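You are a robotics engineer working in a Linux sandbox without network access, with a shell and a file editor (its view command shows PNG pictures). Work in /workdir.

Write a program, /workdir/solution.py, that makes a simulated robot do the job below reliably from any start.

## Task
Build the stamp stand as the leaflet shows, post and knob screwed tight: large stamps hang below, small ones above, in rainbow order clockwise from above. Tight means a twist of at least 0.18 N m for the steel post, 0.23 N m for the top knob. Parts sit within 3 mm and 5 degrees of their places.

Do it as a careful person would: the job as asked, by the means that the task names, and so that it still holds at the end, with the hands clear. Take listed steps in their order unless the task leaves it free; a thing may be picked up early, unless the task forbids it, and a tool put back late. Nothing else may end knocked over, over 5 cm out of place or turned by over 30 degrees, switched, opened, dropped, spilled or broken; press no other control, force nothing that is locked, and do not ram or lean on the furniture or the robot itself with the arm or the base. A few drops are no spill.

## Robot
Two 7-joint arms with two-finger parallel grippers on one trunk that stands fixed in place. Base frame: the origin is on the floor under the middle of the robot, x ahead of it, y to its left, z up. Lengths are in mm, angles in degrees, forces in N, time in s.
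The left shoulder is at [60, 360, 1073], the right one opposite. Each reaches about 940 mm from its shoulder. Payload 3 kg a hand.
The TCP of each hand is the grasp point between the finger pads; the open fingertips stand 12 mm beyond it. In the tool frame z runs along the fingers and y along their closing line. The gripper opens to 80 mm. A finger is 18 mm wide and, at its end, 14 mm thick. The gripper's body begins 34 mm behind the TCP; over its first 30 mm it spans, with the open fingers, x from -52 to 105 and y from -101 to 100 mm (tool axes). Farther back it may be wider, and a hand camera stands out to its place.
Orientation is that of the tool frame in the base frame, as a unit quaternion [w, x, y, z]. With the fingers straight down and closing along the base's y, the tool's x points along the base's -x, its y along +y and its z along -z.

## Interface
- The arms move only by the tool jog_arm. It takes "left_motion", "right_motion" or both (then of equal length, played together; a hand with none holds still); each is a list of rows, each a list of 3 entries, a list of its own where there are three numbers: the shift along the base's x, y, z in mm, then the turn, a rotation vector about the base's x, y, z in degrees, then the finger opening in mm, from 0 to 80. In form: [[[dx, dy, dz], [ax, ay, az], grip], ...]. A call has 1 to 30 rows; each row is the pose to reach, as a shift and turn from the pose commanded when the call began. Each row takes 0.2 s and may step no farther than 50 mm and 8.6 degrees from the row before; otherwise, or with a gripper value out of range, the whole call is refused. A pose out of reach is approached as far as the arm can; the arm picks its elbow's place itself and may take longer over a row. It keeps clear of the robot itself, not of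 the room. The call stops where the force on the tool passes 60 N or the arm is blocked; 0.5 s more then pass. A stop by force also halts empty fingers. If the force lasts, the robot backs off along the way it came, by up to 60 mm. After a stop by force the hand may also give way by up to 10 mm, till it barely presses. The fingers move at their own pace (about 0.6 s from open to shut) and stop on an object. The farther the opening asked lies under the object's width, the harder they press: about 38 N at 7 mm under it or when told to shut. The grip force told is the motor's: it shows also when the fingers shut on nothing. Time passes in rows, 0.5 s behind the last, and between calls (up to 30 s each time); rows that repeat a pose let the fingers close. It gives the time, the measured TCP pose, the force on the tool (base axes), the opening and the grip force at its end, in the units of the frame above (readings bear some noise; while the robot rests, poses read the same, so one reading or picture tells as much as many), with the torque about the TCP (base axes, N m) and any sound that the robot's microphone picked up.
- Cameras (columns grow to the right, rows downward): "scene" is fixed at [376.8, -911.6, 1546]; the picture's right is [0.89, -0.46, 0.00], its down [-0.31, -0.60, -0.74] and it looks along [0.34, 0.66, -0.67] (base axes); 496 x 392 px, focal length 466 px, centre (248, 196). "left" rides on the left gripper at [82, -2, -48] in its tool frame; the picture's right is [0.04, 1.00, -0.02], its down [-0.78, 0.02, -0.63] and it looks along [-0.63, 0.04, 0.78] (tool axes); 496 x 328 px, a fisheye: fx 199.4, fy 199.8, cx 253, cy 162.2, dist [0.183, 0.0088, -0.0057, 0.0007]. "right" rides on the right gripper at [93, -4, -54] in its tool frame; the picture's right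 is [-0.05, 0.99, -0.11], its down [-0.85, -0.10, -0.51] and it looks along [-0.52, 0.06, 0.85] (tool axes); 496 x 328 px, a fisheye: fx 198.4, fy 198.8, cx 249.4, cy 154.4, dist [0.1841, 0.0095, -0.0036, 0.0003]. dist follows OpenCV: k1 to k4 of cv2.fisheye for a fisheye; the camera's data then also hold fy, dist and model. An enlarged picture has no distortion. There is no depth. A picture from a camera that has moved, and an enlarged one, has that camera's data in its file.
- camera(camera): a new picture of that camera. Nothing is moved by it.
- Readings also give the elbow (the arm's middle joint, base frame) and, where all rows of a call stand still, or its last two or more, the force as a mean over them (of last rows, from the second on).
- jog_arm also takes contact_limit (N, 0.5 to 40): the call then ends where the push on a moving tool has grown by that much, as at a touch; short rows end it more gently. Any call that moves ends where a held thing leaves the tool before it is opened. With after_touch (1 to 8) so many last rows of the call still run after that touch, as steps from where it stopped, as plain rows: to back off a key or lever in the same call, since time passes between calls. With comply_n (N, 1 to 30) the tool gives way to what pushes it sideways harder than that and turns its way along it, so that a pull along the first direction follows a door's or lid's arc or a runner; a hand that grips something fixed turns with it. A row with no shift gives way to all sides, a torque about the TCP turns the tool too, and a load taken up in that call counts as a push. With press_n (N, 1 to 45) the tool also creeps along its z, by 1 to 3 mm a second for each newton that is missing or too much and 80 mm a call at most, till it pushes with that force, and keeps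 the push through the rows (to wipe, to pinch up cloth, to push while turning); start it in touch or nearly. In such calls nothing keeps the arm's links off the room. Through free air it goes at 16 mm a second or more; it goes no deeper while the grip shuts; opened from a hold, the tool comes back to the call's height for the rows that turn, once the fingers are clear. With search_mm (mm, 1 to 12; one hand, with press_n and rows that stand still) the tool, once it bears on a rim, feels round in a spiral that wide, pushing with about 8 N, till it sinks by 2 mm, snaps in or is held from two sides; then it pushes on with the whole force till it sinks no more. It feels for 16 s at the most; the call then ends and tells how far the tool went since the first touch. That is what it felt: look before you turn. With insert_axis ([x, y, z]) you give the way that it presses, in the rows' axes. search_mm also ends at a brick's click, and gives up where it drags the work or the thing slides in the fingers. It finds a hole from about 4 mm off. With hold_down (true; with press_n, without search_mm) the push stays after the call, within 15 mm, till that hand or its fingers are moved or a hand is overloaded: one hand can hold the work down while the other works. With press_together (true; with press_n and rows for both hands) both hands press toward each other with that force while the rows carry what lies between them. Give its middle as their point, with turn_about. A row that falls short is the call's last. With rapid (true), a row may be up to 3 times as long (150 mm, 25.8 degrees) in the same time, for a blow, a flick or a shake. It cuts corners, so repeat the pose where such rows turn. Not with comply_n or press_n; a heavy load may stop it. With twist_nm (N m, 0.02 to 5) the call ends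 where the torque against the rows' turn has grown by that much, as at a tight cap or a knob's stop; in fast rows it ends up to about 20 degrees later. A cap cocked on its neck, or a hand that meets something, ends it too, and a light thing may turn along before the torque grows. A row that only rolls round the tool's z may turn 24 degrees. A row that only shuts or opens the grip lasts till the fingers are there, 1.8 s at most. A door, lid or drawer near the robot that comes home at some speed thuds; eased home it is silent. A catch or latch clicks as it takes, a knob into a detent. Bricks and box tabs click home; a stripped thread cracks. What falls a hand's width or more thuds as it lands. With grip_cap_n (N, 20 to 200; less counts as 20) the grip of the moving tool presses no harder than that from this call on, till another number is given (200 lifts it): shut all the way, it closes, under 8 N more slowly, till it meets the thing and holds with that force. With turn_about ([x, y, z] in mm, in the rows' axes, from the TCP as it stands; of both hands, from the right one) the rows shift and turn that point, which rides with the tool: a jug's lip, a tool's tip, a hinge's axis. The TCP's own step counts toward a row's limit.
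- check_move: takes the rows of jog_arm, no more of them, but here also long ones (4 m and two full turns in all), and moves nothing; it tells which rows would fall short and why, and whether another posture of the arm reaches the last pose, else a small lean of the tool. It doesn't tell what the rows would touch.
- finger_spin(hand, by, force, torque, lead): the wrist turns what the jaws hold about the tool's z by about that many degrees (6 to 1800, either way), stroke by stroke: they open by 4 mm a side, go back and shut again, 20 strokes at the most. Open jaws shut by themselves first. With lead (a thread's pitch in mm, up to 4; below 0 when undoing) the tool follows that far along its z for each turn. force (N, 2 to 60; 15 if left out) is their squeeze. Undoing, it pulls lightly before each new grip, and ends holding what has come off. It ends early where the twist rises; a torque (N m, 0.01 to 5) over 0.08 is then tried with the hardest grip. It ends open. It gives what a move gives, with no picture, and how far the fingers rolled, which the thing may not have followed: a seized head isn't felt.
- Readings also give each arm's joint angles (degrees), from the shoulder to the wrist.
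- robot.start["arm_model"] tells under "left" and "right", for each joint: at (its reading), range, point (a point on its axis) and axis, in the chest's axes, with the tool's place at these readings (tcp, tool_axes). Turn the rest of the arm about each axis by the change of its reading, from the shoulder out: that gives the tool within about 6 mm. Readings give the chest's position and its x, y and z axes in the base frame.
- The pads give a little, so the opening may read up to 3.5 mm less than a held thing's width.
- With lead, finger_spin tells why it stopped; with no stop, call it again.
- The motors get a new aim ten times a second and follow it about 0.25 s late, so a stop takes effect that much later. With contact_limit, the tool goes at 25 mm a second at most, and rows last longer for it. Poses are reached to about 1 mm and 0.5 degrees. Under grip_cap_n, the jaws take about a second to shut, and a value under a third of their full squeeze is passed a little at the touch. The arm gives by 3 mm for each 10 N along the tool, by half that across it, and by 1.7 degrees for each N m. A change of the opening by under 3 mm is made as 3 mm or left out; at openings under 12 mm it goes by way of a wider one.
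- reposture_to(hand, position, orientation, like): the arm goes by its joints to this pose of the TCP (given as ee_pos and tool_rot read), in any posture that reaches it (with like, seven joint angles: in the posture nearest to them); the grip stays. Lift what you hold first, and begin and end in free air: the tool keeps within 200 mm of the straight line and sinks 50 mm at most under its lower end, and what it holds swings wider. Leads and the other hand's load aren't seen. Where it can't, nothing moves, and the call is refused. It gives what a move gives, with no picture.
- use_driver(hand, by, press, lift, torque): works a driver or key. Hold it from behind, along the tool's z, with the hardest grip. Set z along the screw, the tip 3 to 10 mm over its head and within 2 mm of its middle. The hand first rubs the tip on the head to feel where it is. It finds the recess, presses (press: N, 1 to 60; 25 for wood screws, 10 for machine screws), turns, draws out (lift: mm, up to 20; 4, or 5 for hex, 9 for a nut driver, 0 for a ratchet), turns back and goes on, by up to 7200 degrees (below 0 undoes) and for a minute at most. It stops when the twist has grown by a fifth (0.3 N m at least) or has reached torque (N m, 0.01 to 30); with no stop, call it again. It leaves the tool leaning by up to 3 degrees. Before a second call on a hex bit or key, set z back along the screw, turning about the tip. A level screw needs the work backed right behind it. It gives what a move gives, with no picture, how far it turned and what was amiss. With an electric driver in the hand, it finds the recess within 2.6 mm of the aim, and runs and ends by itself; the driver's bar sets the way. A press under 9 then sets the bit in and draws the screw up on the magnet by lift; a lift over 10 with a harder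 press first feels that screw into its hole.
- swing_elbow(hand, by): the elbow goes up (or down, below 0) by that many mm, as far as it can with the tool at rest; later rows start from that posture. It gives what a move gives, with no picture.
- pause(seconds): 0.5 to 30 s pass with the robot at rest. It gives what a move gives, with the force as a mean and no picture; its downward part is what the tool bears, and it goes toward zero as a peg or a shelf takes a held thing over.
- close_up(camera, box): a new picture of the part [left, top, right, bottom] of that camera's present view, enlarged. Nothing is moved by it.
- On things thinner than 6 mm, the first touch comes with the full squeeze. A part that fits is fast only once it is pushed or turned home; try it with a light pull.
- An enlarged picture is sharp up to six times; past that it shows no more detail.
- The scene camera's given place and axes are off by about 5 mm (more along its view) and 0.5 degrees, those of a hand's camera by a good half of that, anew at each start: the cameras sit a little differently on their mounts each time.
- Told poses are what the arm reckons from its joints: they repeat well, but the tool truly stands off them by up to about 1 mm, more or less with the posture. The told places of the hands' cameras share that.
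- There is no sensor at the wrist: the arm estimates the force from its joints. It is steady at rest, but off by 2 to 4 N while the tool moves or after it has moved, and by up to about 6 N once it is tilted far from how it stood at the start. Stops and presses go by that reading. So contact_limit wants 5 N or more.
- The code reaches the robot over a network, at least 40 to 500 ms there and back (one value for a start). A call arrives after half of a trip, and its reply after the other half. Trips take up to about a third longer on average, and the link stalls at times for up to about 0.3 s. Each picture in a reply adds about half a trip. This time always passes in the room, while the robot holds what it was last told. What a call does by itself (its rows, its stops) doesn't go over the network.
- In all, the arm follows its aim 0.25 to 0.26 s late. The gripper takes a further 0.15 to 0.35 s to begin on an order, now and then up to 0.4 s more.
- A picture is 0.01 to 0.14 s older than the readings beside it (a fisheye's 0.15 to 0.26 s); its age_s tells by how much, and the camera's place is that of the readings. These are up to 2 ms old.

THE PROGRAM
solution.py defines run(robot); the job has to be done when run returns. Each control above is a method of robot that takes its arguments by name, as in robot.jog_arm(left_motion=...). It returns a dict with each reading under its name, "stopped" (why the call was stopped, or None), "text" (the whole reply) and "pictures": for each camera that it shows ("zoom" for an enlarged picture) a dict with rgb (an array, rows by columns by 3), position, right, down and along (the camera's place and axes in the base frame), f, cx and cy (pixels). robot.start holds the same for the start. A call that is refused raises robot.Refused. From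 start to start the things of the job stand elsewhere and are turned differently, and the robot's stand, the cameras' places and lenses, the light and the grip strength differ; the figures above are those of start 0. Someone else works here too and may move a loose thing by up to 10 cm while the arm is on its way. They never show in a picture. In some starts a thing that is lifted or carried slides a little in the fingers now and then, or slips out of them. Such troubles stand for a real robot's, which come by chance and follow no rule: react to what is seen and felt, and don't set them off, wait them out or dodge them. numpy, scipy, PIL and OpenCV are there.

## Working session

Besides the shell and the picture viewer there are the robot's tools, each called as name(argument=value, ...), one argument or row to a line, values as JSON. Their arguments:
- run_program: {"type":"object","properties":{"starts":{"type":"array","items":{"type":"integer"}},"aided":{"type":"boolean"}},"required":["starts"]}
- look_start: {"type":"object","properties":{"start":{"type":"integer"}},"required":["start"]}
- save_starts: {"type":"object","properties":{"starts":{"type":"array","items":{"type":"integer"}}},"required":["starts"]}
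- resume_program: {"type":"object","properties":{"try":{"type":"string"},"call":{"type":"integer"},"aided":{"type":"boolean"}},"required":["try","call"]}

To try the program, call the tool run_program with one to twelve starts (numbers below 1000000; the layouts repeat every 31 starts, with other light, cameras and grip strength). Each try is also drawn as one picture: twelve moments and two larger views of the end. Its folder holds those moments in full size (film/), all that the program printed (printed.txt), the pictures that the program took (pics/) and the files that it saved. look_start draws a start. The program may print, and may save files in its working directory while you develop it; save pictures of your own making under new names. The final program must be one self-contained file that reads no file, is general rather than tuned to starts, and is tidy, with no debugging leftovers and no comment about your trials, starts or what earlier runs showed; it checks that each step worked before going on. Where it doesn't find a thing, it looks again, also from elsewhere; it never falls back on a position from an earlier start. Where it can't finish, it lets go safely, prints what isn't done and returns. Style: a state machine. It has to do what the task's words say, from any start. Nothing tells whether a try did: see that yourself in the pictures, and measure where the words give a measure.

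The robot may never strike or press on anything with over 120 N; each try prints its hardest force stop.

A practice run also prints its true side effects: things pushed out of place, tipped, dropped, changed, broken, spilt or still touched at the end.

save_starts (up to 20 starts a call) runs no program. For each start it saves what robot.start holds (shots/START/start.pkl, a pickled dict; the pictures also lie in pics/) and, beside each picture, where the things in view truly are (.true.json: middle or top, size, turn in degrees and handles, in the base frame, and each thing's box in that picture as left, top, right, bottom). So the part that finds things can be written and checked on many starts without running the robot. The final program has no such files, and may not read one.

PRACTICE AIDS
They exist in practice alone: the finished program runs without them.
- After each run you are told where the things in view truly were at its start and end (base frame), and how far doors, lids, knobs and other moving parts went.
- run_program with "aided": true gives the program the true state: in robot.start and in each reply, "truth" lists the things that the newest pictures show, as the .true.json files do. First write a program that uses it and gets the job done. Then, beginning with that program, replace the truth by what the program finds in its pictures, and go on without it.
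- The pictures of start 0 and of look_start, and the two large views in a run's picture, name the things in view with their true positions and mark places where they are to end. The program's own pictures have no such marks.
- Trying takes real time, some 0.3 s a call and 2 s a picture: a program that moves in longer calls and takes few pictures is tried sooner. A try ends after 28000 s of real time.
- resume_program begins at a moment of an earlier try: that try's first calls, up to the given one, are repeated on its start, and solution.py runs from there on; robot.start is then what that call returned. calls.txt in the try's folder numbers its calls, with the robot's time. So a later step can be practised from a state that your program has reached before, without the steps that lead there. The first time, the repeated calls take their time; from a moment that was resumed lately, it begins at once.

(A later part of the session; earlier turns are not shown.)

```bash
cd /workdir/dev && cat a_shapes.py b_vision.py
```

```text
"""Builds the stamp stand: large disc, post, large stamps, small disc, knob, small stamps.

The parts are found by fitting their outlines to pictures from the hand cameras. Every move is
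checked against a model of the arm and of the things on the desk. A state machine goes through
the leaflet's steps and checks each one before it begins the next.

Lengths are in mm, angles in degrees, forces in N. Poses are 4 x 4 matrices in the base frame.
"""
import collections
import contextlib
import copy
import functools
import itertools

import cv2
import numpy as np
from scipy import ndimage
from scipy.spatial import cKDTree
from scipy.spatial.transform import Rotation

HANDS = ("left", "right")
RAINBOW = ("red", "orange", "yellow", "green", "blue", "purple")
WARM, GREENISH, COLD = (-50.0, 90.0), (90.0, 185.0), (185.0, 310.0)
HUE_FAMILY = dict(zip(RAINBOW, (WARM, WARM, WARM, GREENISH, COLD, COLD)))
X, Y, Z = np.eye(3)


# ---------------------------------------------------------------- geometry

def norm(v):
    return np.linalg.norm(v, axis=-1)


def unit(v):
    return v / np.maximum(norm(v), 1e-9)[..., None]


def wrap(angle, period=360.0):
    return (angle + period / 2) % period - period / 2


def bearing(v):
    return np.degrees(np.arctan2(v[..., 1], v[..., 0]))


def heading(angle):
    a = np.radians(angle)
    return np.stack([np.cos(a), np.sin(a), 0 * a], -1)


def angle_between(a, b):
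    return np.degrees(np.arccos(np.clip((unit(a) * unit(b)).sum(-1), -1, 1)))


def turn(vector):
    return Rotation.from_rotvec(vector, degrees=True).as_matrix()


def turn_vector(matrix):
    return Rotation.from_matrix(matrix).as_rotvec(degrees=True)


def swing(a, b):
    """The smallest turn, as a rotation vector, that takes direction a to direction b."""
    return unit(np.cross(a, b) + 1e-9 * X) * angle_between(a, b)


def pose(position=(0, 0, 0), rotation=None):
    T = np.eye(4)
    T[:3, 3] = position
    if rotation is not None:
        T[:3, :3] = rotation
    return T


def inverse(T):
    return pose(-T[:3, :3].T @ T[:3, 3], T[:3, :3].T)


def apply(T, points):
    return points @ T[:3, :3].T + T[:3, 3]


def shifted(T, shift):
    return pose(T[:3, 3] + shift, T[:3, :3])


def turned(T, vector, about=None):
    """The pose T turned by a rotation vector about a point (its own origin if none is given)."""
    R = turn(vector)
    about = T[:3, 3] if about is None else about
    return pose(about + R @ (T[:3, 3] - about), R @ T[:3, :3])


# ---------------------------------------------------------------- the parts
# The kit's proportions at scale 1; the scale itself is measured. A part is a stack of convex
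# pieces round its z axis, each with a material and a profile of (radius, height) points.

PLATE, HUB_TOP = 4.0, 16.0
SHOULDER, STUD_TOP = 81.3, 110.0
HEAD_UNDER, HEAD_TOP, HEAD_RADIUS = 50.0, 72.0, 11.15
KNOB_UNDER, KNOB_TOP, KNOB_RADIUS = 14.8, 28.9, 15.7
SEAT_DEPTH, SLOT_HALF, MOUTH_DEPTH, MOUTH_HALF = 21.6, 5.9, 6.0, 10.1
THREAD_PITCH, POST_BLOCK = 1.25, 12.0
LEAFLET_WIDTH, LEAFLET_LENGTH, LEAFLET_LEAN = 410.0, 302.0, 30.0


def cylinder(radius, low, high):
    return [(radius, low), (radius, high)]


def stamp_pieces(r):
    return [("wood", [(r - 0.8, 0.0), (r, 3.0), (r, 14.2), (r - 1.5, 16.0), (5.0, 20.0)]),
            ("paint", cylinder(4.28, 20.0, HEAD_UNDER)),
            ("paint", [(9.7, HEAD_UNDER), (HEAD_RADIUS, 50.9), (HEAD_RADIUS, 70.3), (9.8, HEAD_TOP)])]


def disc_pieces(r):
    return [("black", cylinder(r, 0.0, PLATE)), ("black", cylinder(15.0, PLATE, HUB_TOP))]


STUD = ("steel", [(3.95, SHOULDER), (3.95, 107.0), (2.3, STUD_TOP)])
SHAPES = {
    "foot": [("black", [(67.2, 0.0), (68.0, 1.0), (68.0, 7.9), (66.0, 10.6), (14.0, 16.0)]),
             ("black", cylinder(10.9, 16.0, SHOULDER)),
             STUD],
    "post": [("steel", cylinder(12.3, 0.0, 17.6)),
             ("steel", cylinder(8.9, 17.6, 61.5)),
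             ("steel", cylinder(12.3, 61.5, SHOULDER)),
             STUD],
    "knob": [("light", cylinder(10.0, 0.0, KNOB_UNDER)),
             ("black", [(KNOB_RADIUS, KNOB_UNDER), (KNOB_RADIUS, 27.0), (14.8, KNOB_TOP)])],
    "large disc": disc_pieces(84.0),
    "small disc": disc_pieces(70.0),
    "large stamp": stamp_pieces(18.0),
    "small stamp": stamp_pieces(12.0),
}
SCREWED, PLATES = ("post", "knob"), ("foot", "large disc", "small disc")
KEY_PIECE = {"foot": 0, "post": 2, "knob": 1, "large disc": 0, "small disc": 0, "large stamp": 2, "small stamp": 2}
GRIP_PIECE = {**KEY_PIECE, "foot": 1, "large disc": 1, "small disc": 1}


def disc_outline(radius):
    """Points on the rim and in the six slots of a disc, with the outward normal at each."""
    seat = radius - SEAT_DEPTH
    lip = np.array([np.sqrt(radius ** 2 - MOUTH_HALF ** 2), MOUTH_HALF, 0])
    throat = np.array([radius - MOUTH_DEPTH, SLOT_HALF, 0])
    half = [(seat * X + SLOT_HALF * heading(a), -heading(a)) for a in (165.0, 135.0, 105.0)]
    half += [(x * X + SLOT_HALF * Y, -Y) for x in np.linspace(seat + 2, throat[0] - 1.5, 4)]
    half += [((lip + throat) / 2, unit(np.cross(lip - throat, Z)))]
    half += [(radius * heading(a), heading(a)) for a in np.linspace(bearing(lip) + 2, 28.5, 7)]
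    half = np.array(half)
    slot = np.concatenate([half, half * [1, -1, 1]])
    whole = np.concatenate([slot @ turn(Z * 60 * k).T for k in range(6)])
    return whole[:, 0], whole[:, 1]


class Part:
    """One part of the kit, with the pose that it is believed to have."""

    def __init__(self, kind, T, scale, colour=None):
        self.kind, self.T, self.scale, self.colour = kind, T, scale, colour
        self.hues, self.score = HUE_FAMILY.get(colour), 0.0

    def __str__(self):
        return self.kind.replace(" ", f" {self.colour} ") if self.colour else self.kind

    def at(self, T):
        twin = copy.copy(self)
        twin.T = T
        return twin

    @property
    def origin(self):
        return self.T[:3, 3]

    @property
    def axis(self):
        return self.T[:3, 2]

    @property
    def yaw(self):
        return bearing(self.T[:3, 0])

    @property
    def radius(self):
        return self.scale * max(r for _, profile in SHAPES[self.kind] for r, _ in profile)

    @property
    def height(self):
        return self.scale * SHAPES[self.kind][-1][1][-1][1]

    @property
    def centre(self):
        return self.origin + self.axis * self.height / 2

    def point(self, height):
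        """The point on the axis at a height given in the kit's proportions."""
        return self.origin + self.axis * height * self.scale

    def cylinders(self):
        """The pieces as plain cylinders: material, radius, lower end, upper end."""
        pieces = []
        for material, profile in SHAPES[self.kind]:
            radius = max(r for r, _ in profile)
            heights = [h for r, h in profile if r > 0.5 * radius]
            pieces.append((material, radius * self.scale, heights[0] * self.scale, heights[-1] * self.scale))
        return pieces

    @property
    def grip_width(self):
        return 2 * self.cylinders()[GRIP_PIECE[self.kind]][1]

    @property
    def upright(self):
        return self.axis[2] > 0.9

    @property
    def lowest(self):
        """The height of the part's lowest point."""
        up = self.axis[2]
        return self.origin[2] + min(min(low * up, high * up) - radius * np.sqrt(max(0.0, 1 - up * up))
                                    for _, radius, low, high in self.cylinders())

    def distance(self, points):
        """The distance of each point from the part, below zero inside it."""
        local = apply(inverse(self.T), points)
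        gaps = np.array([(norm(local[..., :2]) - radius, abs(local[..., 2] - (low + high) / 2) - (high - low) / 2)
                         for _, radius, low, high in self.cylinders()])
        return (np.linalg.norm(np.maximum(gaps, 0), axis=1) + np.minimum(gaps.max(1), 0)).min(0)


# ---------------------------------------------------------------- pictures

RING = heading(np.arange(0.0, 360.0, 7.5))
WHITE = 160.0


def box_corners(low, high):
    return np.array(list(itertools.product(*zip(low, high))), float)


def finger_boxes(gap):
    """The fingers as boxes in the tool frame."""
    for side in (-1, 1):
        for half_width, inner, outer, back, front in ((9, 0, 14.5, -8, 12), (10, 8, 21, -17, -8), (10.5, 12, 27, -34, -17)):
            ys = sorted((side * (gap / 2 + inner), side * (gap / 2 + outer)))
            yield (-half_width, ys[0], back), (half_width, ys[1], front)


def camera_pose(picture):
    axes = np.column_stack([picture["right"], picture["down"], picture["along"]])
    return pose(picture["position"], Rotation.from_matrix(axes).as_matrix())


def sample(image, pixels, nearest=False):
    """The image's values at pixel positions, which may have any shape."""
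    flat = (pixels.reshape(-1, 2) - 0.5).astype(np.float32)
    grid = np.pad(flat, ((0, 512 - len(flat) % 512), (0, 0))).reshape(-1, 512, 2)
    values = cv2.remap(image, grid, None, cv2.INTER_NEAREST if nearest else cv2.INTER_LINEAR,
                       borderMode=cv2.BORDER_REPLICATE)
    return values.reshape((-1,) + image.shape[2:])[:len(flat)].reshape(pixels.shape[:-1] + image.shape[2:])


def white_of(picture):
    """The colour that a camera gives to the light surfaces in a picture."""
    pixels = cv2.blur(np.float32(picture["rgb"]), (5, 5))[::4, ::4].reshape(-1, 3)
    low, high = np.percentile(pixels.min(1), [85, 97])
    return np.median(pixels[(pixels.min(1) >= low) & (pixels.min(1) <= high)], 0)


class View:
    """An enlarged picture from a hand camera. `mount` is the camera's pose in the tool frame."""

    def __init__(self, picture, tool, mount, gap, white):
        self.tool, self.mount, self.gap, self.leaflet = tool, mount, gap, None
        self.focal, self.middle = picture["f"], np.array([picture["cx"], picture["cy"]])
        self.rgb = cv2.GaussianBlur(np.float32(picture["rgb"]), (0, 0), 0.6) * np.float32(WHITE / white)
        self.size = np.array(self.rgb.shape[1::-1])
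        hue, saturation, value = cv2.split(cv2.cvtColor(cv2.GaussianBlur(self.rgb, (0, 0), 0.7), cv2.COLOR_RGB2HSV))
        self.hue = wrap(hue - 130.0) + 130.0
        self.saturation = saturation * np.clip(value / 25 - 0.8, 0, 1)
        width = int(np.clip(self.focal / 9, 15, 90)) | 1
        ground = cv2.morphologyEx(cv2.medianBlur(value, 5), cv2.MORPH_CLOSE, np.ones((width, width)))
        grey = self.saturation < 0.3
        self.stuff = {
            "black": np.float32(grey & (value < 92)),
            "wood": np.float32((abs(self.hue - 34) < 18) & (self.saturation > 0.24) & (self.saturation < 0.66)),
            "steel": np.float32(grey * np.clip(5 * abs(1 - value / (ground + 1)) - 0.4, 0, 1) * np.clip(value / 40 - 1, 0.2, 1)),
        }
        self.free = self.unhidden_pixels()

    @property
    def T(self):
        return self.tool @ self.mount

    def project(self, points, T=None):
        local = apply(inverse(self.T if T is None else T), points)
        return self.middle + self.focal * local[..., :2] / np.maximum(local[..., 2:], 1.0)

    def rays(self, pixels):
        flat = (pixels - self.middle) / self.focal
        return np.concatenate([flat, np.ones_like(flat[..., :1])], -1) @ self.T[:3, :3].T

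    def on_level(self, pixels, z):
        """Where the pixels' rays meet the level z."""
        rays, eye = self.rays(pixels), self.T[:3, 3]
        return eye + rays * (z - eye[2]) / np.minimum(rays[..., 2:], -0.02)

    def pixels_per_mm(self, point):
        return self.focal / np.maximum(apply(inverse(self.T), point)[..., 2], 1.0)

    def shows(self, pixels, border=3):
        inside = ((pixels > border) & (pixels < self.size - border)).all(-1)
        return inside & (sample(self.free, pixels, nearest=True) > 0)

    def sees(self, points, border=3):
        """Whether the points are in the picture and hidden by neither the hand nor the leaflet."""
        seen = self.shows(self.project(points), border)
        if self.leaflet is not None:
            board = inverse(self.leaflet @ pose(rotation=turn(Y * LEAFLET_LEAN)))
            eye, points = apply(board, self.T[:3, 3]), apply(board, points)
            crossing = eye + (points - eye) * -eye[0] / np.maximum(points[..., :1] - eye[0], 1e-6)
            seen &= (points[..., 0] < 0) | (abs(crossing[..., 1]) > LEAFLET_WIDTH / 2) | (crossing[..., 2] > LEAFLET_LENGTH)
        return seen

    def tint(self, pixels, hues):
        """How vividly the pixels show a colour from this range of hues."""
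        hue = sample(self.hue, pixels, nearest=True)
        return sample(self.saturation, pixels) * ((hue > hues[0]) & (hue < hues[1]))

    def likeness(self, pixels, material, hues):
        """How much the pixels look like the material, from 0 to about 1."""
        return 1.5 * self.tint(pixels, hues) if material == "paint" else sample(self.stuff[material], pixels)

    def fill(self, mask, points, value):
        hull = cv2.convexHull(np.clip(self.project(points), -5000, 5000).astype(np.int32))
        cv2.fillConvexPoly(mask, hull, value)

    def unhidden_pixels(self):
        """The pixels that aren't taken up by the hand itself."""
        mask = np.ones(self.rgb.shape[:2], np.uint8)
        for low, high in (*finger_boxes(self.gap), ((-22, -100, -50), (22, 100, -34))):
            self.fill(mask, apply(self.tool, box_corners(np.subtract(low, 1.2), np.add(high, 1.2))), 0)
        return mask


# ---------------------------------------------------------------- outlines

def ray_entry(eye, rays, radius, low, high):
    """How far along each ray a cylinder round the z axis begins; infinite for a miss."""
    a = np.maximum((rays[:, :2] ** 2).sum(1), 1e-12)
    b = rays[:, :2] @ eye[:2]
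    square = b * b - a * (eye[:2] @ eye[:2] - radius ** 2)
    root = np.sqrt(np.maximum(square, 0))
    ends = (np.array([[low], [high]]) - eye[2]) / np.where(abs(rays[:, 2]) < 1e-9, 1e-9, rays[:, 2])
    entry, leave = np.maximum((-b - root) / a, ends.min(0)), np.minimum((-b + root) / a, ends.max(0))
    return np.where((square > 0) & (entry < leave) & (leave > 0), entry, np.inf)


def piece_outline(part, index, view):
    """Points in space along the outline of one piece, and its outward normals in the picture."""
    profile = SHAPES[part.kind][index][1]
    if "disc" in part.kind and index == 0:
        points, normals = disc_outline(profile[0][0])
        eye = apply(inverse(part.T), view.T[:3, 3]) / part.scale
        averted = ((eye - points) * normals).sum(1) < 0
        points = apply(part.T, (points + np.outer(averted == (eye[2] > 0), Z * PLATE)) * part.scale)
        pixels = view.project(points)
        along = view.project(points + np.cross(normals, Z) @ part.T[:3, :3].T) - pixels
        outward = view.project(points + normals @ part.T[:3, :3].T) - pixels
    else:
        cloud = apply(part.T, np.concatenate([RING * r + Z * h for r, h in profile]) * part.scale)
        flat = view.project(cloud)
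        hull = cv2.convexHull(flat.astype(np.float32), returnPoints=False)[:, 0]
        hull = np.append(hull, hull[0])
        sides = np.diff(flat[hull], axis=0)
        run = np.append(0, np.cumsum(norm(sides)))
        count = int(np.clip(run[-1] / 4, 12, 20 + 1.5 * max(r for r, _ in profile) + profile[-1][1] - profile[0][1]))
        marks = (np.arange(count) + 0.5) * run[-1] / count
        points = np.column_stack([np.interp(marks, run, cloud[hull, k]) for k in range(3)])
        along = sides[np.clip(np.searchsorted(run, marks) - 1, 0, len(sides) - 1)]
        outward = view.project(points) - flat.mean(0)
    normals = unit(along[:, ::-1] * [1, -1])
    return points, normals * np.sign((normals * outward).sum(1))[:, None]


class Outline:
    """The visible outline of a part in one view, as points that ride with the part."""

    def __init__(self, part, view, others=()):
        self.part, self.view = part, view
        pieces = [piece_outline(part, index, view) for index in range(len(SHAPES[part.kind]))]
        points, normals = (np.concatenate(columns) for columns in zip(*pieces))
        owner = np.repeat(np.arange(len(pieces)), [len(p) for p, _ in pieces])
        material = np.array([m for m, _ in SHAPES[part.kind]])[owner]
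        pixels = view.project(points)
        depth = view.focal / view.pixels_per_mm(points)
        rays, eye = view.rays(pixels + normals), view.T[:3, 3]

        def unhidden(other):
            local_eye, local_rays, free = apply(inverse(other.T), eye), rays @ other.T[:3, :3], True
            for index, (stuff, *size) in enumerate(other.cylinders()):
                entry = ray_entry(local_eye, local_rays, *size)
                alike = (material == stuff) & (stuff != "paint" or other.colour == part.colour)
                hidden = (entry < depth) | (np.isfinite(entry) & alike)
                free = free & (~hidden | ((owner == index) & (other is part)))
            return free

        own = unhidden(part)
        keep = own & view.sees(points) & (depth > 20)
        for other in others:
            if str(other) != str(part) and keep.any() and overlap_in_view(part, other, eye):
                keep &= unhidden(other)
        self.share = keep.sum() / max(own.sum(), 1)
        self.local = apply(inverse(part.T), points[keep]) / part.scale
        self.normals, self.material, self.owner = normals[keep], material[keep], owner[keep]
        self.edges, self.found = pixels[keep], np.zeros(keep.sum(), bool)

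    def points(self):
        return apply(self.part.T, self.local * self.part.scale)

    def strength(self, pixels):
        """How much each pixel (last axes: outline point, xy) looks like the edge expected there."""
        view, normals = self.view, self.normals
        sideways = normals[:, ::-1] * [1, -1]
        inner, outer = (sum(sample(view.rgb, pixels + side * normals + k * sideways) for k in (-1.2, 0, 1.2)) / 3
                        for side in (-0.9, 0.9))
        step = norm(outer - inner)
        black, paint = self.material == "black", self.material == "paint"
        step[..., black] = ((outer - inner).sum(-1) / np.sqrt(3) * (inner.mean(-1) < 115))[..., black]
        if paint.any():
            within, beyond = (view.tint(pixels + side * normals, self.part.hues) for side in (-2.5, 2.5))
            step[..., paint] *= ((within > 0.27) & (within > beyond + 0.12))[..., paint]
        return np.maximum(step, 0)

    def find_edges(self, reach):
        """Looks for the picture's edge within `reach` mm of each outline point."""
        if not len(self.local):
            return
        reach = np.clip(reach * self.view.pixels_per_mm(self.part.centre), 2.0, 30.0)
        offsets = np.arange(-np.ceil(reach) - 0.5, np.ceil(reach) + 0.6, 0.5)
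        pixels = self.view.project(self.points())
        strength = self.strength(pixels + offsets[:, None, None] * self.normals)
        before, here, after = strength[:-2], strength[1:-1], strength[2:]
        peaks = (here >= before) & (here > after) & (here > 7)
        rating = peaks * np.sqrt(here) * np.exp(-0.5 * (offsets[1:-1, None] / reach) ** 2)
        best = rating.argmax(0), np.arange(len(pixels))
        bend = np.minimum(before[best] - 2 * here[best] + after[best], -1e-6)
        offset = offsets[1:-1][best[0]] + np.clip(0.25 * (before[best] - after[best]) / bend, -0.25, 0.25)
        self.edges, self.found = pixels + offset[:, None] * self.normals, peaks[best]

    def misses(self, points=None, camera=None):
        """The distances, in pixels, from the outline to the edges that were found."""
        pixels = self.view.project(self.points() if points is None else points, camera)
        return ((pixels - self.edges) * self.normals).sum(1)[self.found]

    def hits(self):
        """For each outline point, whether the picture has its edge right there."""
        hits = self.found.copy()
        hits[self.found] = abs(self.misses()) < max(1.0, 0.6 * self.view.pixels_per_mm(self.part.centre))
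        return hits


def overlap_in_view(a, b, eye):
    spread = sum(np.degrees(np.arcsin(min(1.0, np.hypot(p.radius, p.height / 2) / norm(p.centre - eye)))) for p in (a, b))
    return angle_between(a.centre - eye, b.centre - eye) < spread


def robust_step(misses, spreads, tolerance, so_far):
    """The change of parameters that best removes the misses; `spreads` weigh against large changes."""
    base = misses(np.zeros(len(spreads)))
    slopes = np.column_stack([(misses(0.01 * e) - base) / 0.01 for e in np.eye(len(spreads))])
    prior, change = np.diag(1 / np.square(spreads)), np.zeros(len(spreads))
    for width in (3 * tolerance, 2 * tolerance, tolerance, tolerance, tolerance):
        weighted = slopes.T / (1 + ((base + slopes @ change) / width) ** 2) ** 2
        change = -np.linalg.solve(weighted @ slopes + prior, weighted @ base + prior @ so_far)
    return change


def slide(direction):
    return np.r_[direction, 0, 0, 0, 0]


def pivot(axis):
    return np.r_[0, 0, 0, axis, 0]


GROW = np.r_[0, 0, 0, 0, 0, 0, 0.01]
ON_DESK = (slide(X), slide(Y))


def fit(parts, views, freedoms=ON_DESK, others=(), reach=4.0):
    """Moves the parts, as one body and in the given ways, onto their edges in the views.

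    Returns the share of the visible outline that the pictures bear out, or 0 if little is visible.
    """
    freedoms, total = np.array(freedoms), np.zeros(len(freedoms))
    for span in [r for r in (reach, reach * 0.7, reach * 0.45, reach * 0.25) if r > 1.2] + [1.2, 0.8]:
        outlines = [Outline(part, view, (*parts, *others)) for part in parts for view in views]
        outlines = [o for o in outlines if len(o.local) > 5]
        if sum(o.share for o in outlines) < 0.2:
            parts[0].score = 0.0
            return 0.0
        for outline in outlines:
            outline.find_edges(span)
        if not len(freedoms):
            break
        centre, base = parts[0].centre, parts[0].origin

        def moved(points, change):
            step = change @ freedoms
            return (base + (points - base) * (1 + step[6]) - centre) @ turn(step[3:6]).T + centre + step[:3]

        tolerance = max(0.6, 0.3 * span * np.mean([o.view.pixels_per_mm(centre) for o in outlines]))
        change = robust_step(lambda c: np.concatenate([o.misses(moved(o.points(), c)) for o in outlines]),
                             np.full(len(freedoms), 5.0), tolerance, total)
        total += change
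        step = change @ freedoms
        for part in parts:
            part.T = pose(moved(part.origin, change), turn(step[3:6]) @ part.T[:3, :3])
            part.scale *= 1 + step[6]
    parts[0].score = float(np.concatenate([o.hits() for o in outlines]).mean())
    return parts[0].score


def fit_mount(part, views, others):
    """Fits a camera's place on its hand, together with the part that all the views show."""
    freedoms = np.array([slide(X), slide(Y), slide(Z), pivot(Z) * ("disc" in part.kind), GROW])
    spreads, total = np.r_[[10.0] * 5, [3.0] * 3, [0.3] * 3], np.zeros(11)
    for span in (9.0, 7.0, 5.0, 3.0, 2.0, 1.2, 0.8, 0.8):
        outlines = [Outline(part, view, others) for view in views]
        for outline in outlines:
            outline.find_edges(span)

        def changed(change):
            step = change[:5] @ freedoms
            return (turned(shifted(part.T, step[:3]), step[3:6]), part.scale * (1 + step[6]),
                    turned(shifted(views[0].mount, change[5:8]), change[8:]))

        def misses(change):
            T, scale, mount = changed(change)
            return np.concatenate([o.misses(apply(T, o.local * scale), o.view.tool @ mount) for o in outlines])

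        change = robust_step(misses, spreads, max(0.8, 0.6 * span), total)
        total += change
        part.T, part.scale, mount = changed(change)
        for view in views:
            view.mount = mount
    return float(np.concatenate([o.hits() for o in outlines]).mean())
```

```bash
cd /workdir/dev && cat c_find.py d_arm.py
```

```text
# ---------------------------------------------------------------- finding things

WORK_AREA = ((240.0, 1060.0), (-900.0, 700.0))
LEAFLET_COLUMNS, LEAFLET_ROWS = (-132.0, 0.0, 132.0), (36.0, 64.0, 118.0, 208.0)
OTHER_SIZE = {"large stamp": "small stamp", "small stamp": "large stamp"}
GOOD_FIT = 0.5


def work_grid(step, z):
    x, y = np.meshgrid(*(np.arange(low, high, step) for low, high in WORK_AREA), indexing="ij")
    return np.stack([x, y, np.full_like(x, z)], -1)


def find_desk_height(views):
    """The level at which neighbouring views agree best on what is dark."""
    def discord(z):
        grid, differing, shared = work_grid(6.0, z), 0.0, 1.0
        seen = [(view.shows(pixels), sample(view.stuff["black"], pixels)) for view in views for pixels in [view.project(grid)]]
        for (shown_a, a), (shown_b, b) in zip(seen, seen[1:]):
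            differing += abs(a - b)[shown_a & shown_b].sum()
            shared += (shown_a & shown_b).sum()
        return differing / shared

    eye = min(view.T[2, 3] for view in views)
    rough = min(np.arange(eye - 560, eye - 240, 10.0), key=discord)
    return min(rough + np.arange(-8.0, 9.0, 2.0), key=discord)


def find_leaflet(views, foot):
    """The pose of the leaflet's lower edge (x away from the reader), by its grid of pictures."""
    back, side, yaw = (a.ravel() for a in np.meshgrid(np.arange(60.0, 300, 6), np.arange(-240.0, 241, 10), np.arange(-27.0, 28, 3)))
    away, left = heading(yaw), heading(yaw + 90)
    edge = foot.origin + back[:, None] * away + side[:, None] * left
    slope = away * np.sin(np.radians(LEAFLET_LEAN)) + Z * np.cos(np.radians(LEAFLET_LEAN))
    total, count = np.zeros(len(yaw)), np.full(len(yaw), 6.0)
    for view in views:
        light = cv2.GaussianBlur(view.rgb.min(2), (0, 0), 2.5)
        for column, row in itertools.product(LEAFLET_COLUMNS, LEAFLET_ROWS):
            pixels = view.project(edge + slope * row + left * (column + np.array([0, -52, 52]))[:, None, None])
            ink, *paper = sample(light, pixels)
            shown = view.shows(pixels).all(0)
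            total += shown * np.clip(np.minimum(*paper) - ink, -20, 70)
            count += shown
    rating = total / count
    if rating.max() < 20:
        return None
    weights = np.maximum(rating - 0.93 * rating.max(), 0)
    return pose(np.average(edge, 0, weights), turn(Z * np.average(yaw, 0, weights)))


def resting_poses(part, fallen):
    """The ways in which the part can rest on a level z = 0, with its key piece over the origin."""
    if not fallen:
        tilts = [np.eye(3)]
    elif part.kind in PLATES:
        tilts = []
    else:
        (_, foot_radius, _, foot_top), *_ = cylinders = part.cylinders()
        _, key_radius, key_low, key_top = cylinders[KEY_PIECE[part.kind]]
        slant = np.degrees(np.arctan2(foot_radius - key_radius, key_top - foot_top)) if part.colour else 0.0
        tilts = [turn(Z * yaw) @ turn(Y * (90 + slant)) for yaw in range(0, 360, 12)]
        tilts += [turn(Y * 180)] * (part.kind == "knob")
    _, _, low, high = part.cylinders()[KEY_PIECE[part.kind]]
    poses = []
    for R in tilts:
        key = R[:, 2] * (low + high) / 2
        poses.append(pose([-key[0], -key[1], -part.at(pose(rotation=R)).lowest], R))
    return poses


def likeness_at(part, shifts, views):
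    """For each shift of the part, how well the views show its materials there and not around it."""
    total, count = np.zeros(len(shifts)), np.full(len(shifts), 0.3)
    spokes = heading(np.arange(0.0, 360.0, 17.2 if part.kind in PLATES else 36.0))[:, None]
    rings = ((0.85 if part.kind in PLATES else 0.62, 0), (1.08, 5))
    pieces = [piece for piece in part.cylinders() if piece[1] > 0.3 * part.radius and piece[0] != "light"]
    for view in views:
        rating, shown = 0.0, view.sees(part.centre + shifts, 8)
        for material, radius, low, high in pieces:
            middle = part.origin + part.axis * (low + high) / 2 + shifts[shown]
            ray = unit(middle - view.T[:3, 3])
            side = unit(np.cross(ray, part.axis))
            cosine = abs(ray @ part.axis)[:, None]
            length = (high - low) / 2 * np.sqrt(1 - np.minimum(cosine, 1) ** 2) + radius * cosine
            inside, outside = (
                view.likeness(view.project(middle + spokes[..., :1] * side * (radius * share + more)
                                           + spokes[..., 1:2] * np.cross(ray, side) * (length * share + more)),
                              material, part.hues).mean(0) for share, more in rings)
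            rating = rating + (inside - outside) / len(pieces)
        total[shown] += rating
        count += shown
    return total / count


def candidates(part, views, level, fallen=False, others=(), most=7):
    """Likely poses of a part that rests on the given level, the likeliest first."""
    material, radius, low, high = part.cylinders()[KEY_PIECE[part.kind]]
    rated, shifts = [], {}
    for T in resting_poses(part, fallen):
        height = round(T[2, 3] + T[2, 2] * (low + high) / 2)
        if height not in shifts:
            grid = work_grid(3.0 + radius / 20, level).reshape(-1, 3)
            keys = grid + Z * height
            votes = sum(view.sees(keys) * (view.likeness(view.project(keys), material, part.hues) - 0.25) for view in views)
            grid = grid[votes > 0]
            for other in others:
                grid = grid[other.distance(grid + Z * height) > 0.5 * min(radius, 12.0)]
            shifts[height] = grid
        if len(shifts[height]):
            rating = likeness_at(part.at(T), shifts[height], views)
            rated += [(rating[k], shifts[height][k], T) for k in np.argsort(-rating)[:600] if rating[k] > 0.12]
    best = []
    for rating, shift, T in sorted(rated, key=lambda entry: -entry[0]):
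        if len(best) < most and all(norm(shift - other) > 1.2 * radius for other, _ in best):
            best.append((shift, shifted(T, shift)))
    return [part.at(T) for _, T in best]


def turn_to_slots(disc, views):
    """Turns a disc to where its slots show in the views."""
    angles = np.arange(-30.0, 30.0, 1.5)
    spokes = heading(angles[:, None, None] + np.arange(0, 360, 60)[:, None]) * (disc.radius - np.array([[5], [11], [17]]))
    points = apply(disc.T, spokes + Z * PLATE / 2)
    light = sum((view.shows(pixels) * (1 - sample(view.stuff["black"], pixels))).sum((1, 2))
                for view in views for pixels in [view.project(points)])
    disc.T = turned(disc.T, disc.axis * angles[ndimage.gaussian_filter1d(light, 2, mode="wrap").argmax()])


def desk_freedoms(part):
    return ON_DESK if part.upright and "disc" not in part.kind else (*ON_DESK, pivot(Z))


def settle(part, views, others, reach=6.0):
    """Fits a part that rests on the desk to the views and tells whether it is really there."""
    others = [other for other in others if str(other) != str(part)]
    if "disc" in part.kind:
        turn_to_slots(part, views)
    fit([part], views, desk_freedoms(part), others, reach)
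    if part.kind in OTHER_SIZE and part.score >= GOOD_FIT:
        twin = part.at(part.T)
        twin.kind = OTHER_SIZE[part.kind]
        if fit([twin], views, desk_freedoms(part), others, 2.0) > part.score + 0.02:
            part.score = 0.0
    return part.score >= GOOD_FIT


def find(part, views, desk, others, fallen=False):
    """Looks for the part all over the desk and moves it to where it is found."""
    levels = [desk + POST_BLOCK * part.scale] * (part.kind == "post" and not fallen) + [desk]
    best = None
    for guess in (guess for level in levels for guess in candidates(part, views, level, fallen, others)):
        if settle(guess, views, others) and (best is None or guess.score > best.score):
            best = guess
            if best.score > 0.85 and part.kind != "post":
                break
    if best is not None:
        part.T, part.score = best.T, best.score
    return best is not None


def rough_fit(part, view):
    """The part fitted to one view with its size left free, which needs no calibrated camera."""
    trial = part.at(part.T)
    for reach in (18.0, 10.0, 4.0):
        if "disc" in part.kind:
            turn_to_slots(trial, [view])
        fit([trial], [view], (*desk_freedoms(trial), GROW), reach=reach)
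    return trial


def first_sight(kind, scale, views, desk, others):
    """Finds the foot or a disc before the cameras are calibrated."""
    sightings = []
    for guess in candidates(Part(kind, pose(), scale), views, desk, others=others, most=5):
        trials = [rough_fit(guess, view) for view in views if Outline(guess, view).share > 0.6]
        trials = sorted((trial for trial in trials if abs(trial.scale / scale - 1) < 0.13), key=lambda trial: -trial.score)
        if trials and trials[0].score > GOOD_FIT:
            sightings.append((np.mean([trial.score for trial in trials[:2]]), trials[0]))
    return max(sightings, key=lambda entry: entry[0])[1] if sightings else None


def tell_colours_apart(stamps, views):
    """Gives the stamps of each size their colours in the order of their hues, and narrows their ranges."""
    def hue(stamp):
        pixels = [(view, view.project(stamp.point(61.0) + RING * 5)) for view in views if Outline(stamp, view, stamps).share > 0.3]
        return np.median(np.concatenate([sample(view.hue, at, nearest=True)[view.tint(at, stamp.hues) > 0.3] for view, at in pixels]))

    tiers = [sorted((s for s in stamps if s.kind == kind), key=lambda s: RAINBOW.index(s.colour)) for kind in OTHER_SIZE]
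    seen = [sorted(((hue(stamp), stamp.T) for stamp in tier), key=lambda entry: entry[0]) for tier in tiers]
    hues = np.mean([[entry[0] for entry in tier] for tier in seen], 0)
    borders = np.r_[WARM[0], (hues[1:] + hues[:-1]) / 2, COLD[1]]
    for tier, entries in zip(tiers, seen):
        for index, (stamp, (_, T)) in enumerate(zip(tier, entries)):
            stamp.T, stamp.hues = T, borders[index:index + 2]


def measure_hold(part, hold, view, others):
    """The pose of a held part in the tool frame, which may have slid or swung since it was gripped."""
    closing = view.tool[:3, 1]
    across = unit(np.cross(closing, Z))
    spin = [pivot((view.tool @ hold)[:3, 2])] * ("disc" in part.kind)
    best = None
    guesses = [(0, 0, 0.04, 2.5)] + [(drop, swung, 0.2, 4.0) for drop in (0, 6, 12, 18, 24) for swung in (0, 15, -15)]
    for drop, swung, play, reach in guesses:
        trial = part.at(shifted(turned(view.tool @ hold, closing * swung, view.tool[:3, 3]), -drop * Z))
        if spin:
            turn_to_slots(trial, [view])
        fit([trial], [view], [slide(Z), slide(closing), play * slide(across), pivot(closing), *spin], others, reach)
        if best is None or trial.score > best.score + 0.03:
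            best = trial
        if best.score > 0.8:
            break
    return inverse(view.tool) @ best.T if best.score >= GOOD_FIT else hold


# ---------------------------------------------------------------- the arms

DOWN = np.diag([-1.0, 1.0, -1.0])
WRIST_BACK, WRIST_ASIDE, WRIST_REACH = 207.0, 88.0, (260.0, 700.0)
ROLL_RANGE = {"left": (-185.0, 95.0), "right": (-95.0, 185.0)}
USUAL_POSTURE = (-15.0, -38.0, 0.0, 145.0, 0.0, 72.0, -15.0)
FULL_SQUEEZE = 200.0
ROW_MM, ROW_DEGREES, MOST_ROWS = 42.0, 8.0, 30
WIDE_BOX = (95.0, 0.0, 405.0, 260.0)


class Trouble(Exception):
    """A move or a check didn't go as planned."""


def tool_axes(yaw, tilt=0.0):
    """Fingers down, the camera looking toward `yaw`, the fingertips tilted that way by `tilt`."""
    return turn(Z * yaw) @ turn(-Y * tilt) @ DOWN


def eased(rows, ramp=3):
    """Shares of a way, row by row, that take about `rows` rows at full speed and begin and end gently."""
    if rows <= 0:
        return np.ones(1)
    for count in itertools.count(1):
        k = np.arange(1, count + 1)
        speeds = np.minimum(np.minimum(k, k[::-1]) / ramp, 1)
        if speeds.sum() >= rows:
            return np.cumsum(speeds) / speeds.sum()


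class Arm:
    """One arm with its gripper and its camera."""

    def __init__(self, robot, hand, readings):
        self.robot, self.hand, self.readings = robot, hand, readings
        self.side = 1 if hand == "left" else -1
        self.shoulder = np.array(readings["chest position"]) + [60.0, 360.0 * self.side, 0.0]
        self.lens = robot.start["pictures"][hand]
        self.mount = inverse(self.T) @ camera_pose(self.lens)
        self.white = None
        self.opening, self.squeeze_cap = min(self.gap, 80.0), FULL_SQUEEZE

    @property
    def T(self):
        w, *vector = self.readings[f"{self.hand}_tool_rot"]
        return pose(self.readings[f"{self.hand}_ee_pos"], Rotation.from_quat([*vector, w]).as_matrix())

    @property
    def gap(self):
        return self.readings[f"{self.hand}_finger_gap"]

    @property
    def squeeze(self):
        return self.readings[f"{self.hand}_grasp_force"]

    def azimuth(self, point):
        return bearing(point - self.shoulder)

    def attitude(self, T):
        """The tool's lean (a rotation vector) and its yaw, counted the way that the wrist can roll."""
        return swing(-Z, T[:3, 2]), self.azimuth(T[:3, 3]) + self.roll(T)

    def roll(self, T):
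        """How far the tool's yaw is from the direction in which the arm reaches out."""
        middle = sum(ROLL_RANGE[self.hand]) / 2
        yaw = np.degrees(np.arctan2(-T[1, 0] - T[0, 1], T[1, 1] - T[0, 0]))
        return middle + wrap(yaw - self.azimuth(T[:3, 3]) - middle)

    def stretch(self, T):
        """The distance from the shoulder to the wrist."""
        flange = T[:3, 3] - WRIST_BACK * T[:3, 2] - self.shoulder
        along = flange @ T[:3, 2]
        return np.hypot(along, norm(flange - along * T[:3, 2]) - WRIST_ASIDE)

    def reaches(self, T, leeway=0.0):
        low, high = ROLL_RANGE[self.hand]
        return low - leeway <= self.roll(T) <= high + leeway and WRIST_REACH[0] - leeway < self.stretch(T) < WRIST_REACH[1] + leeway

    def way(self, start, end, step=ROW_MM, ramp=3):
        """The poses, row by row, of a straight move."""
        (lean, yaw), (end_lean, end_yaw) = self.attitude(start), self.attitude(end)
        shift = end[:3, 3] - start[:3, 3]
        turning = abs(end_yaw - yaw) + 0.6 * norm(end_lean - lean)
        shares = eased(max(norm(shift) / step, max(turning, 1.2 * norm(end_lean - lean)) / ROW_DEGREES), ramp)
        return [pose(start[:3, 3] + k * shift, turn(lean + k * (end_lean - lean)) @ tool_axes(yaw + k * (end_yaw - yaw)))
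                for k in shares]

    def rows(self, poses):
        """The poses as rows of a jog. Turns past half a circle go on the way that they began."""
        start, rows, vector = self.T, [], np.zeros(3)
        for T in poses:
            short = turn_vector(T[:3, :3] @ start[:3, :3].T)
            long = short - 360 * unit(short)
            vector = long if norm(long - vector) < norm(short - vector) else short
            rows.append([(T[:3, 3] - start[:3, 3]).tolist(), vector.tolist(), float(self.opening)])
        return rows

    def call(self, control, **arguments):
        reply = getattr(self.robot, control)(**arguments)
        self.readings.update(reply)
        return reply

    def play(self, poses, **options):
        """Runs through the poses, one to a row. Returns why the move was stopped, if it was."""
        for first in range(0, len(poses), MOST_ROWS):
            reply = self.call("jog_arm", **{f"{self.hand}_motion": self.rows(poses[first:first + MOST_ROWS])}, **options)
            if reply["stopped"]:
                return reply["stopped"]
        return None

    def through(self, stations, step=ROW_MM, ramp=2):
        stations = (self.T, *stations)
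        return [T for a, b in zip(stations, stations[1:]) for T in self.way(a, b, step, ramp)]

    def can_go(self, *stations):
        """Whether the robot itself finds the way through the stations within reach."""
        poses = self.through(stations)
        poses = poses[::-int(np.ceil(len(poses) / MOST_ROWS))][::-1]
        return "every row is in reach" in self.robot.check_move(**{f"{self.hand}_motion": self.rows(poses)})["text"]

    def move(self, *stations, step=ROW_MM):
        """Goes through the stations in straight lines, through free air."""
        stopped = self.play(self.through(stations, step))
        if stopped or not self.is_at(stations[-1]):
            raise Trouble(f"the {self.hand} arm didn't arrive ({stopped or 'out of reach'})")

    def creep(self, *stations, step=5.0, limit=10.0):
        """Goes slowly through the stations. Returns whether it was stopped by a touch on the way."""
        stopped = self.play(self.through(stations, step, ramp=1), contact_limit=limit)
        if stopped and "left the tool" in stopped:
            raise Trouble(f"the {self.hand} hand lost its hold")
        return bool(stopped)

    def is_at(self, T, tolerance=4.0):
        return norm(self.T[:3, 3] - T[:3, 3]) < tolerance and norm(turn_vector(self.T[:3, :3] @ T[:3, :3].T)) < tolerance

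    def unwind(self):
        """Brings the arm back into its usual posture if it has drifted far from it."""
        if abs(self.readings[f"{self.hand}_joint angles"][2]) > 70:
            with contextlib.suppress(self.robot.Refused):
                self.call("reposture_to", hand=self.hand, position=self.T[:3, 3].tolist(),
                          orientation=list(self.readings[f"{self.hand}_tool_rot"]), like=list(USUAL_POSTURE))

    def grip(self, opening, squeeze=FULL_SQUEEZE):
        self.opening = float(np.clip(opening, 0, 80))
        self.play([self.T], **({"grip_cap_n": float(squeeze)} if squeeze != self.squeeze_cap else {}))
        self.squeeze_cap = squeeze

    def picture(self, box=WIDE_BOX):
        return self.robot.close_up(camera=self.hand, box=[float(edge) for edge in box])["pictures"]["zoom"]

    def box_around(self, point, radius):
        """The part of the fisheye picture that shows a ball of this radius."""
        centre = apply(inverse(self.T @ self.mount), point)
        across = unit(np.cross(Y, centre))
        rim = centre + radius * np.array([across, -across, np.cross(unit(centre), across), np.cross(across, unit(centre))])
        angle = np.radians(angle_between(rim, Z))[:, None]
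        spread = angle * (1 + sum(k * angle ** (2 * n + 2) for n, k in enumerate(self.lens["dist"])))
        pixels = [self.lens["cx"], self.lens["cy"]] + self.lens["f"] * spread * unit(rim[:, :2])
        size = np.array(self.lens["rgb"].shape[1::-1])
        return np.r_[np.clip(pixels.min(0), 0, size - 60), np.clip(pixels.max(0), 60, size)]

    def look(self, point=None, radius=None):
        """An enlarged view of the ball round a point, or a wide view."""
        self.call("pause", seconds=0.5)
        picture = self.picture() if point is None else self.picture(self.box_around(point, radius))
        if self.white is None:
            self.white = white_of(picture)
        return View(picture, self.T, self.mount, self.gap, self.white)
```

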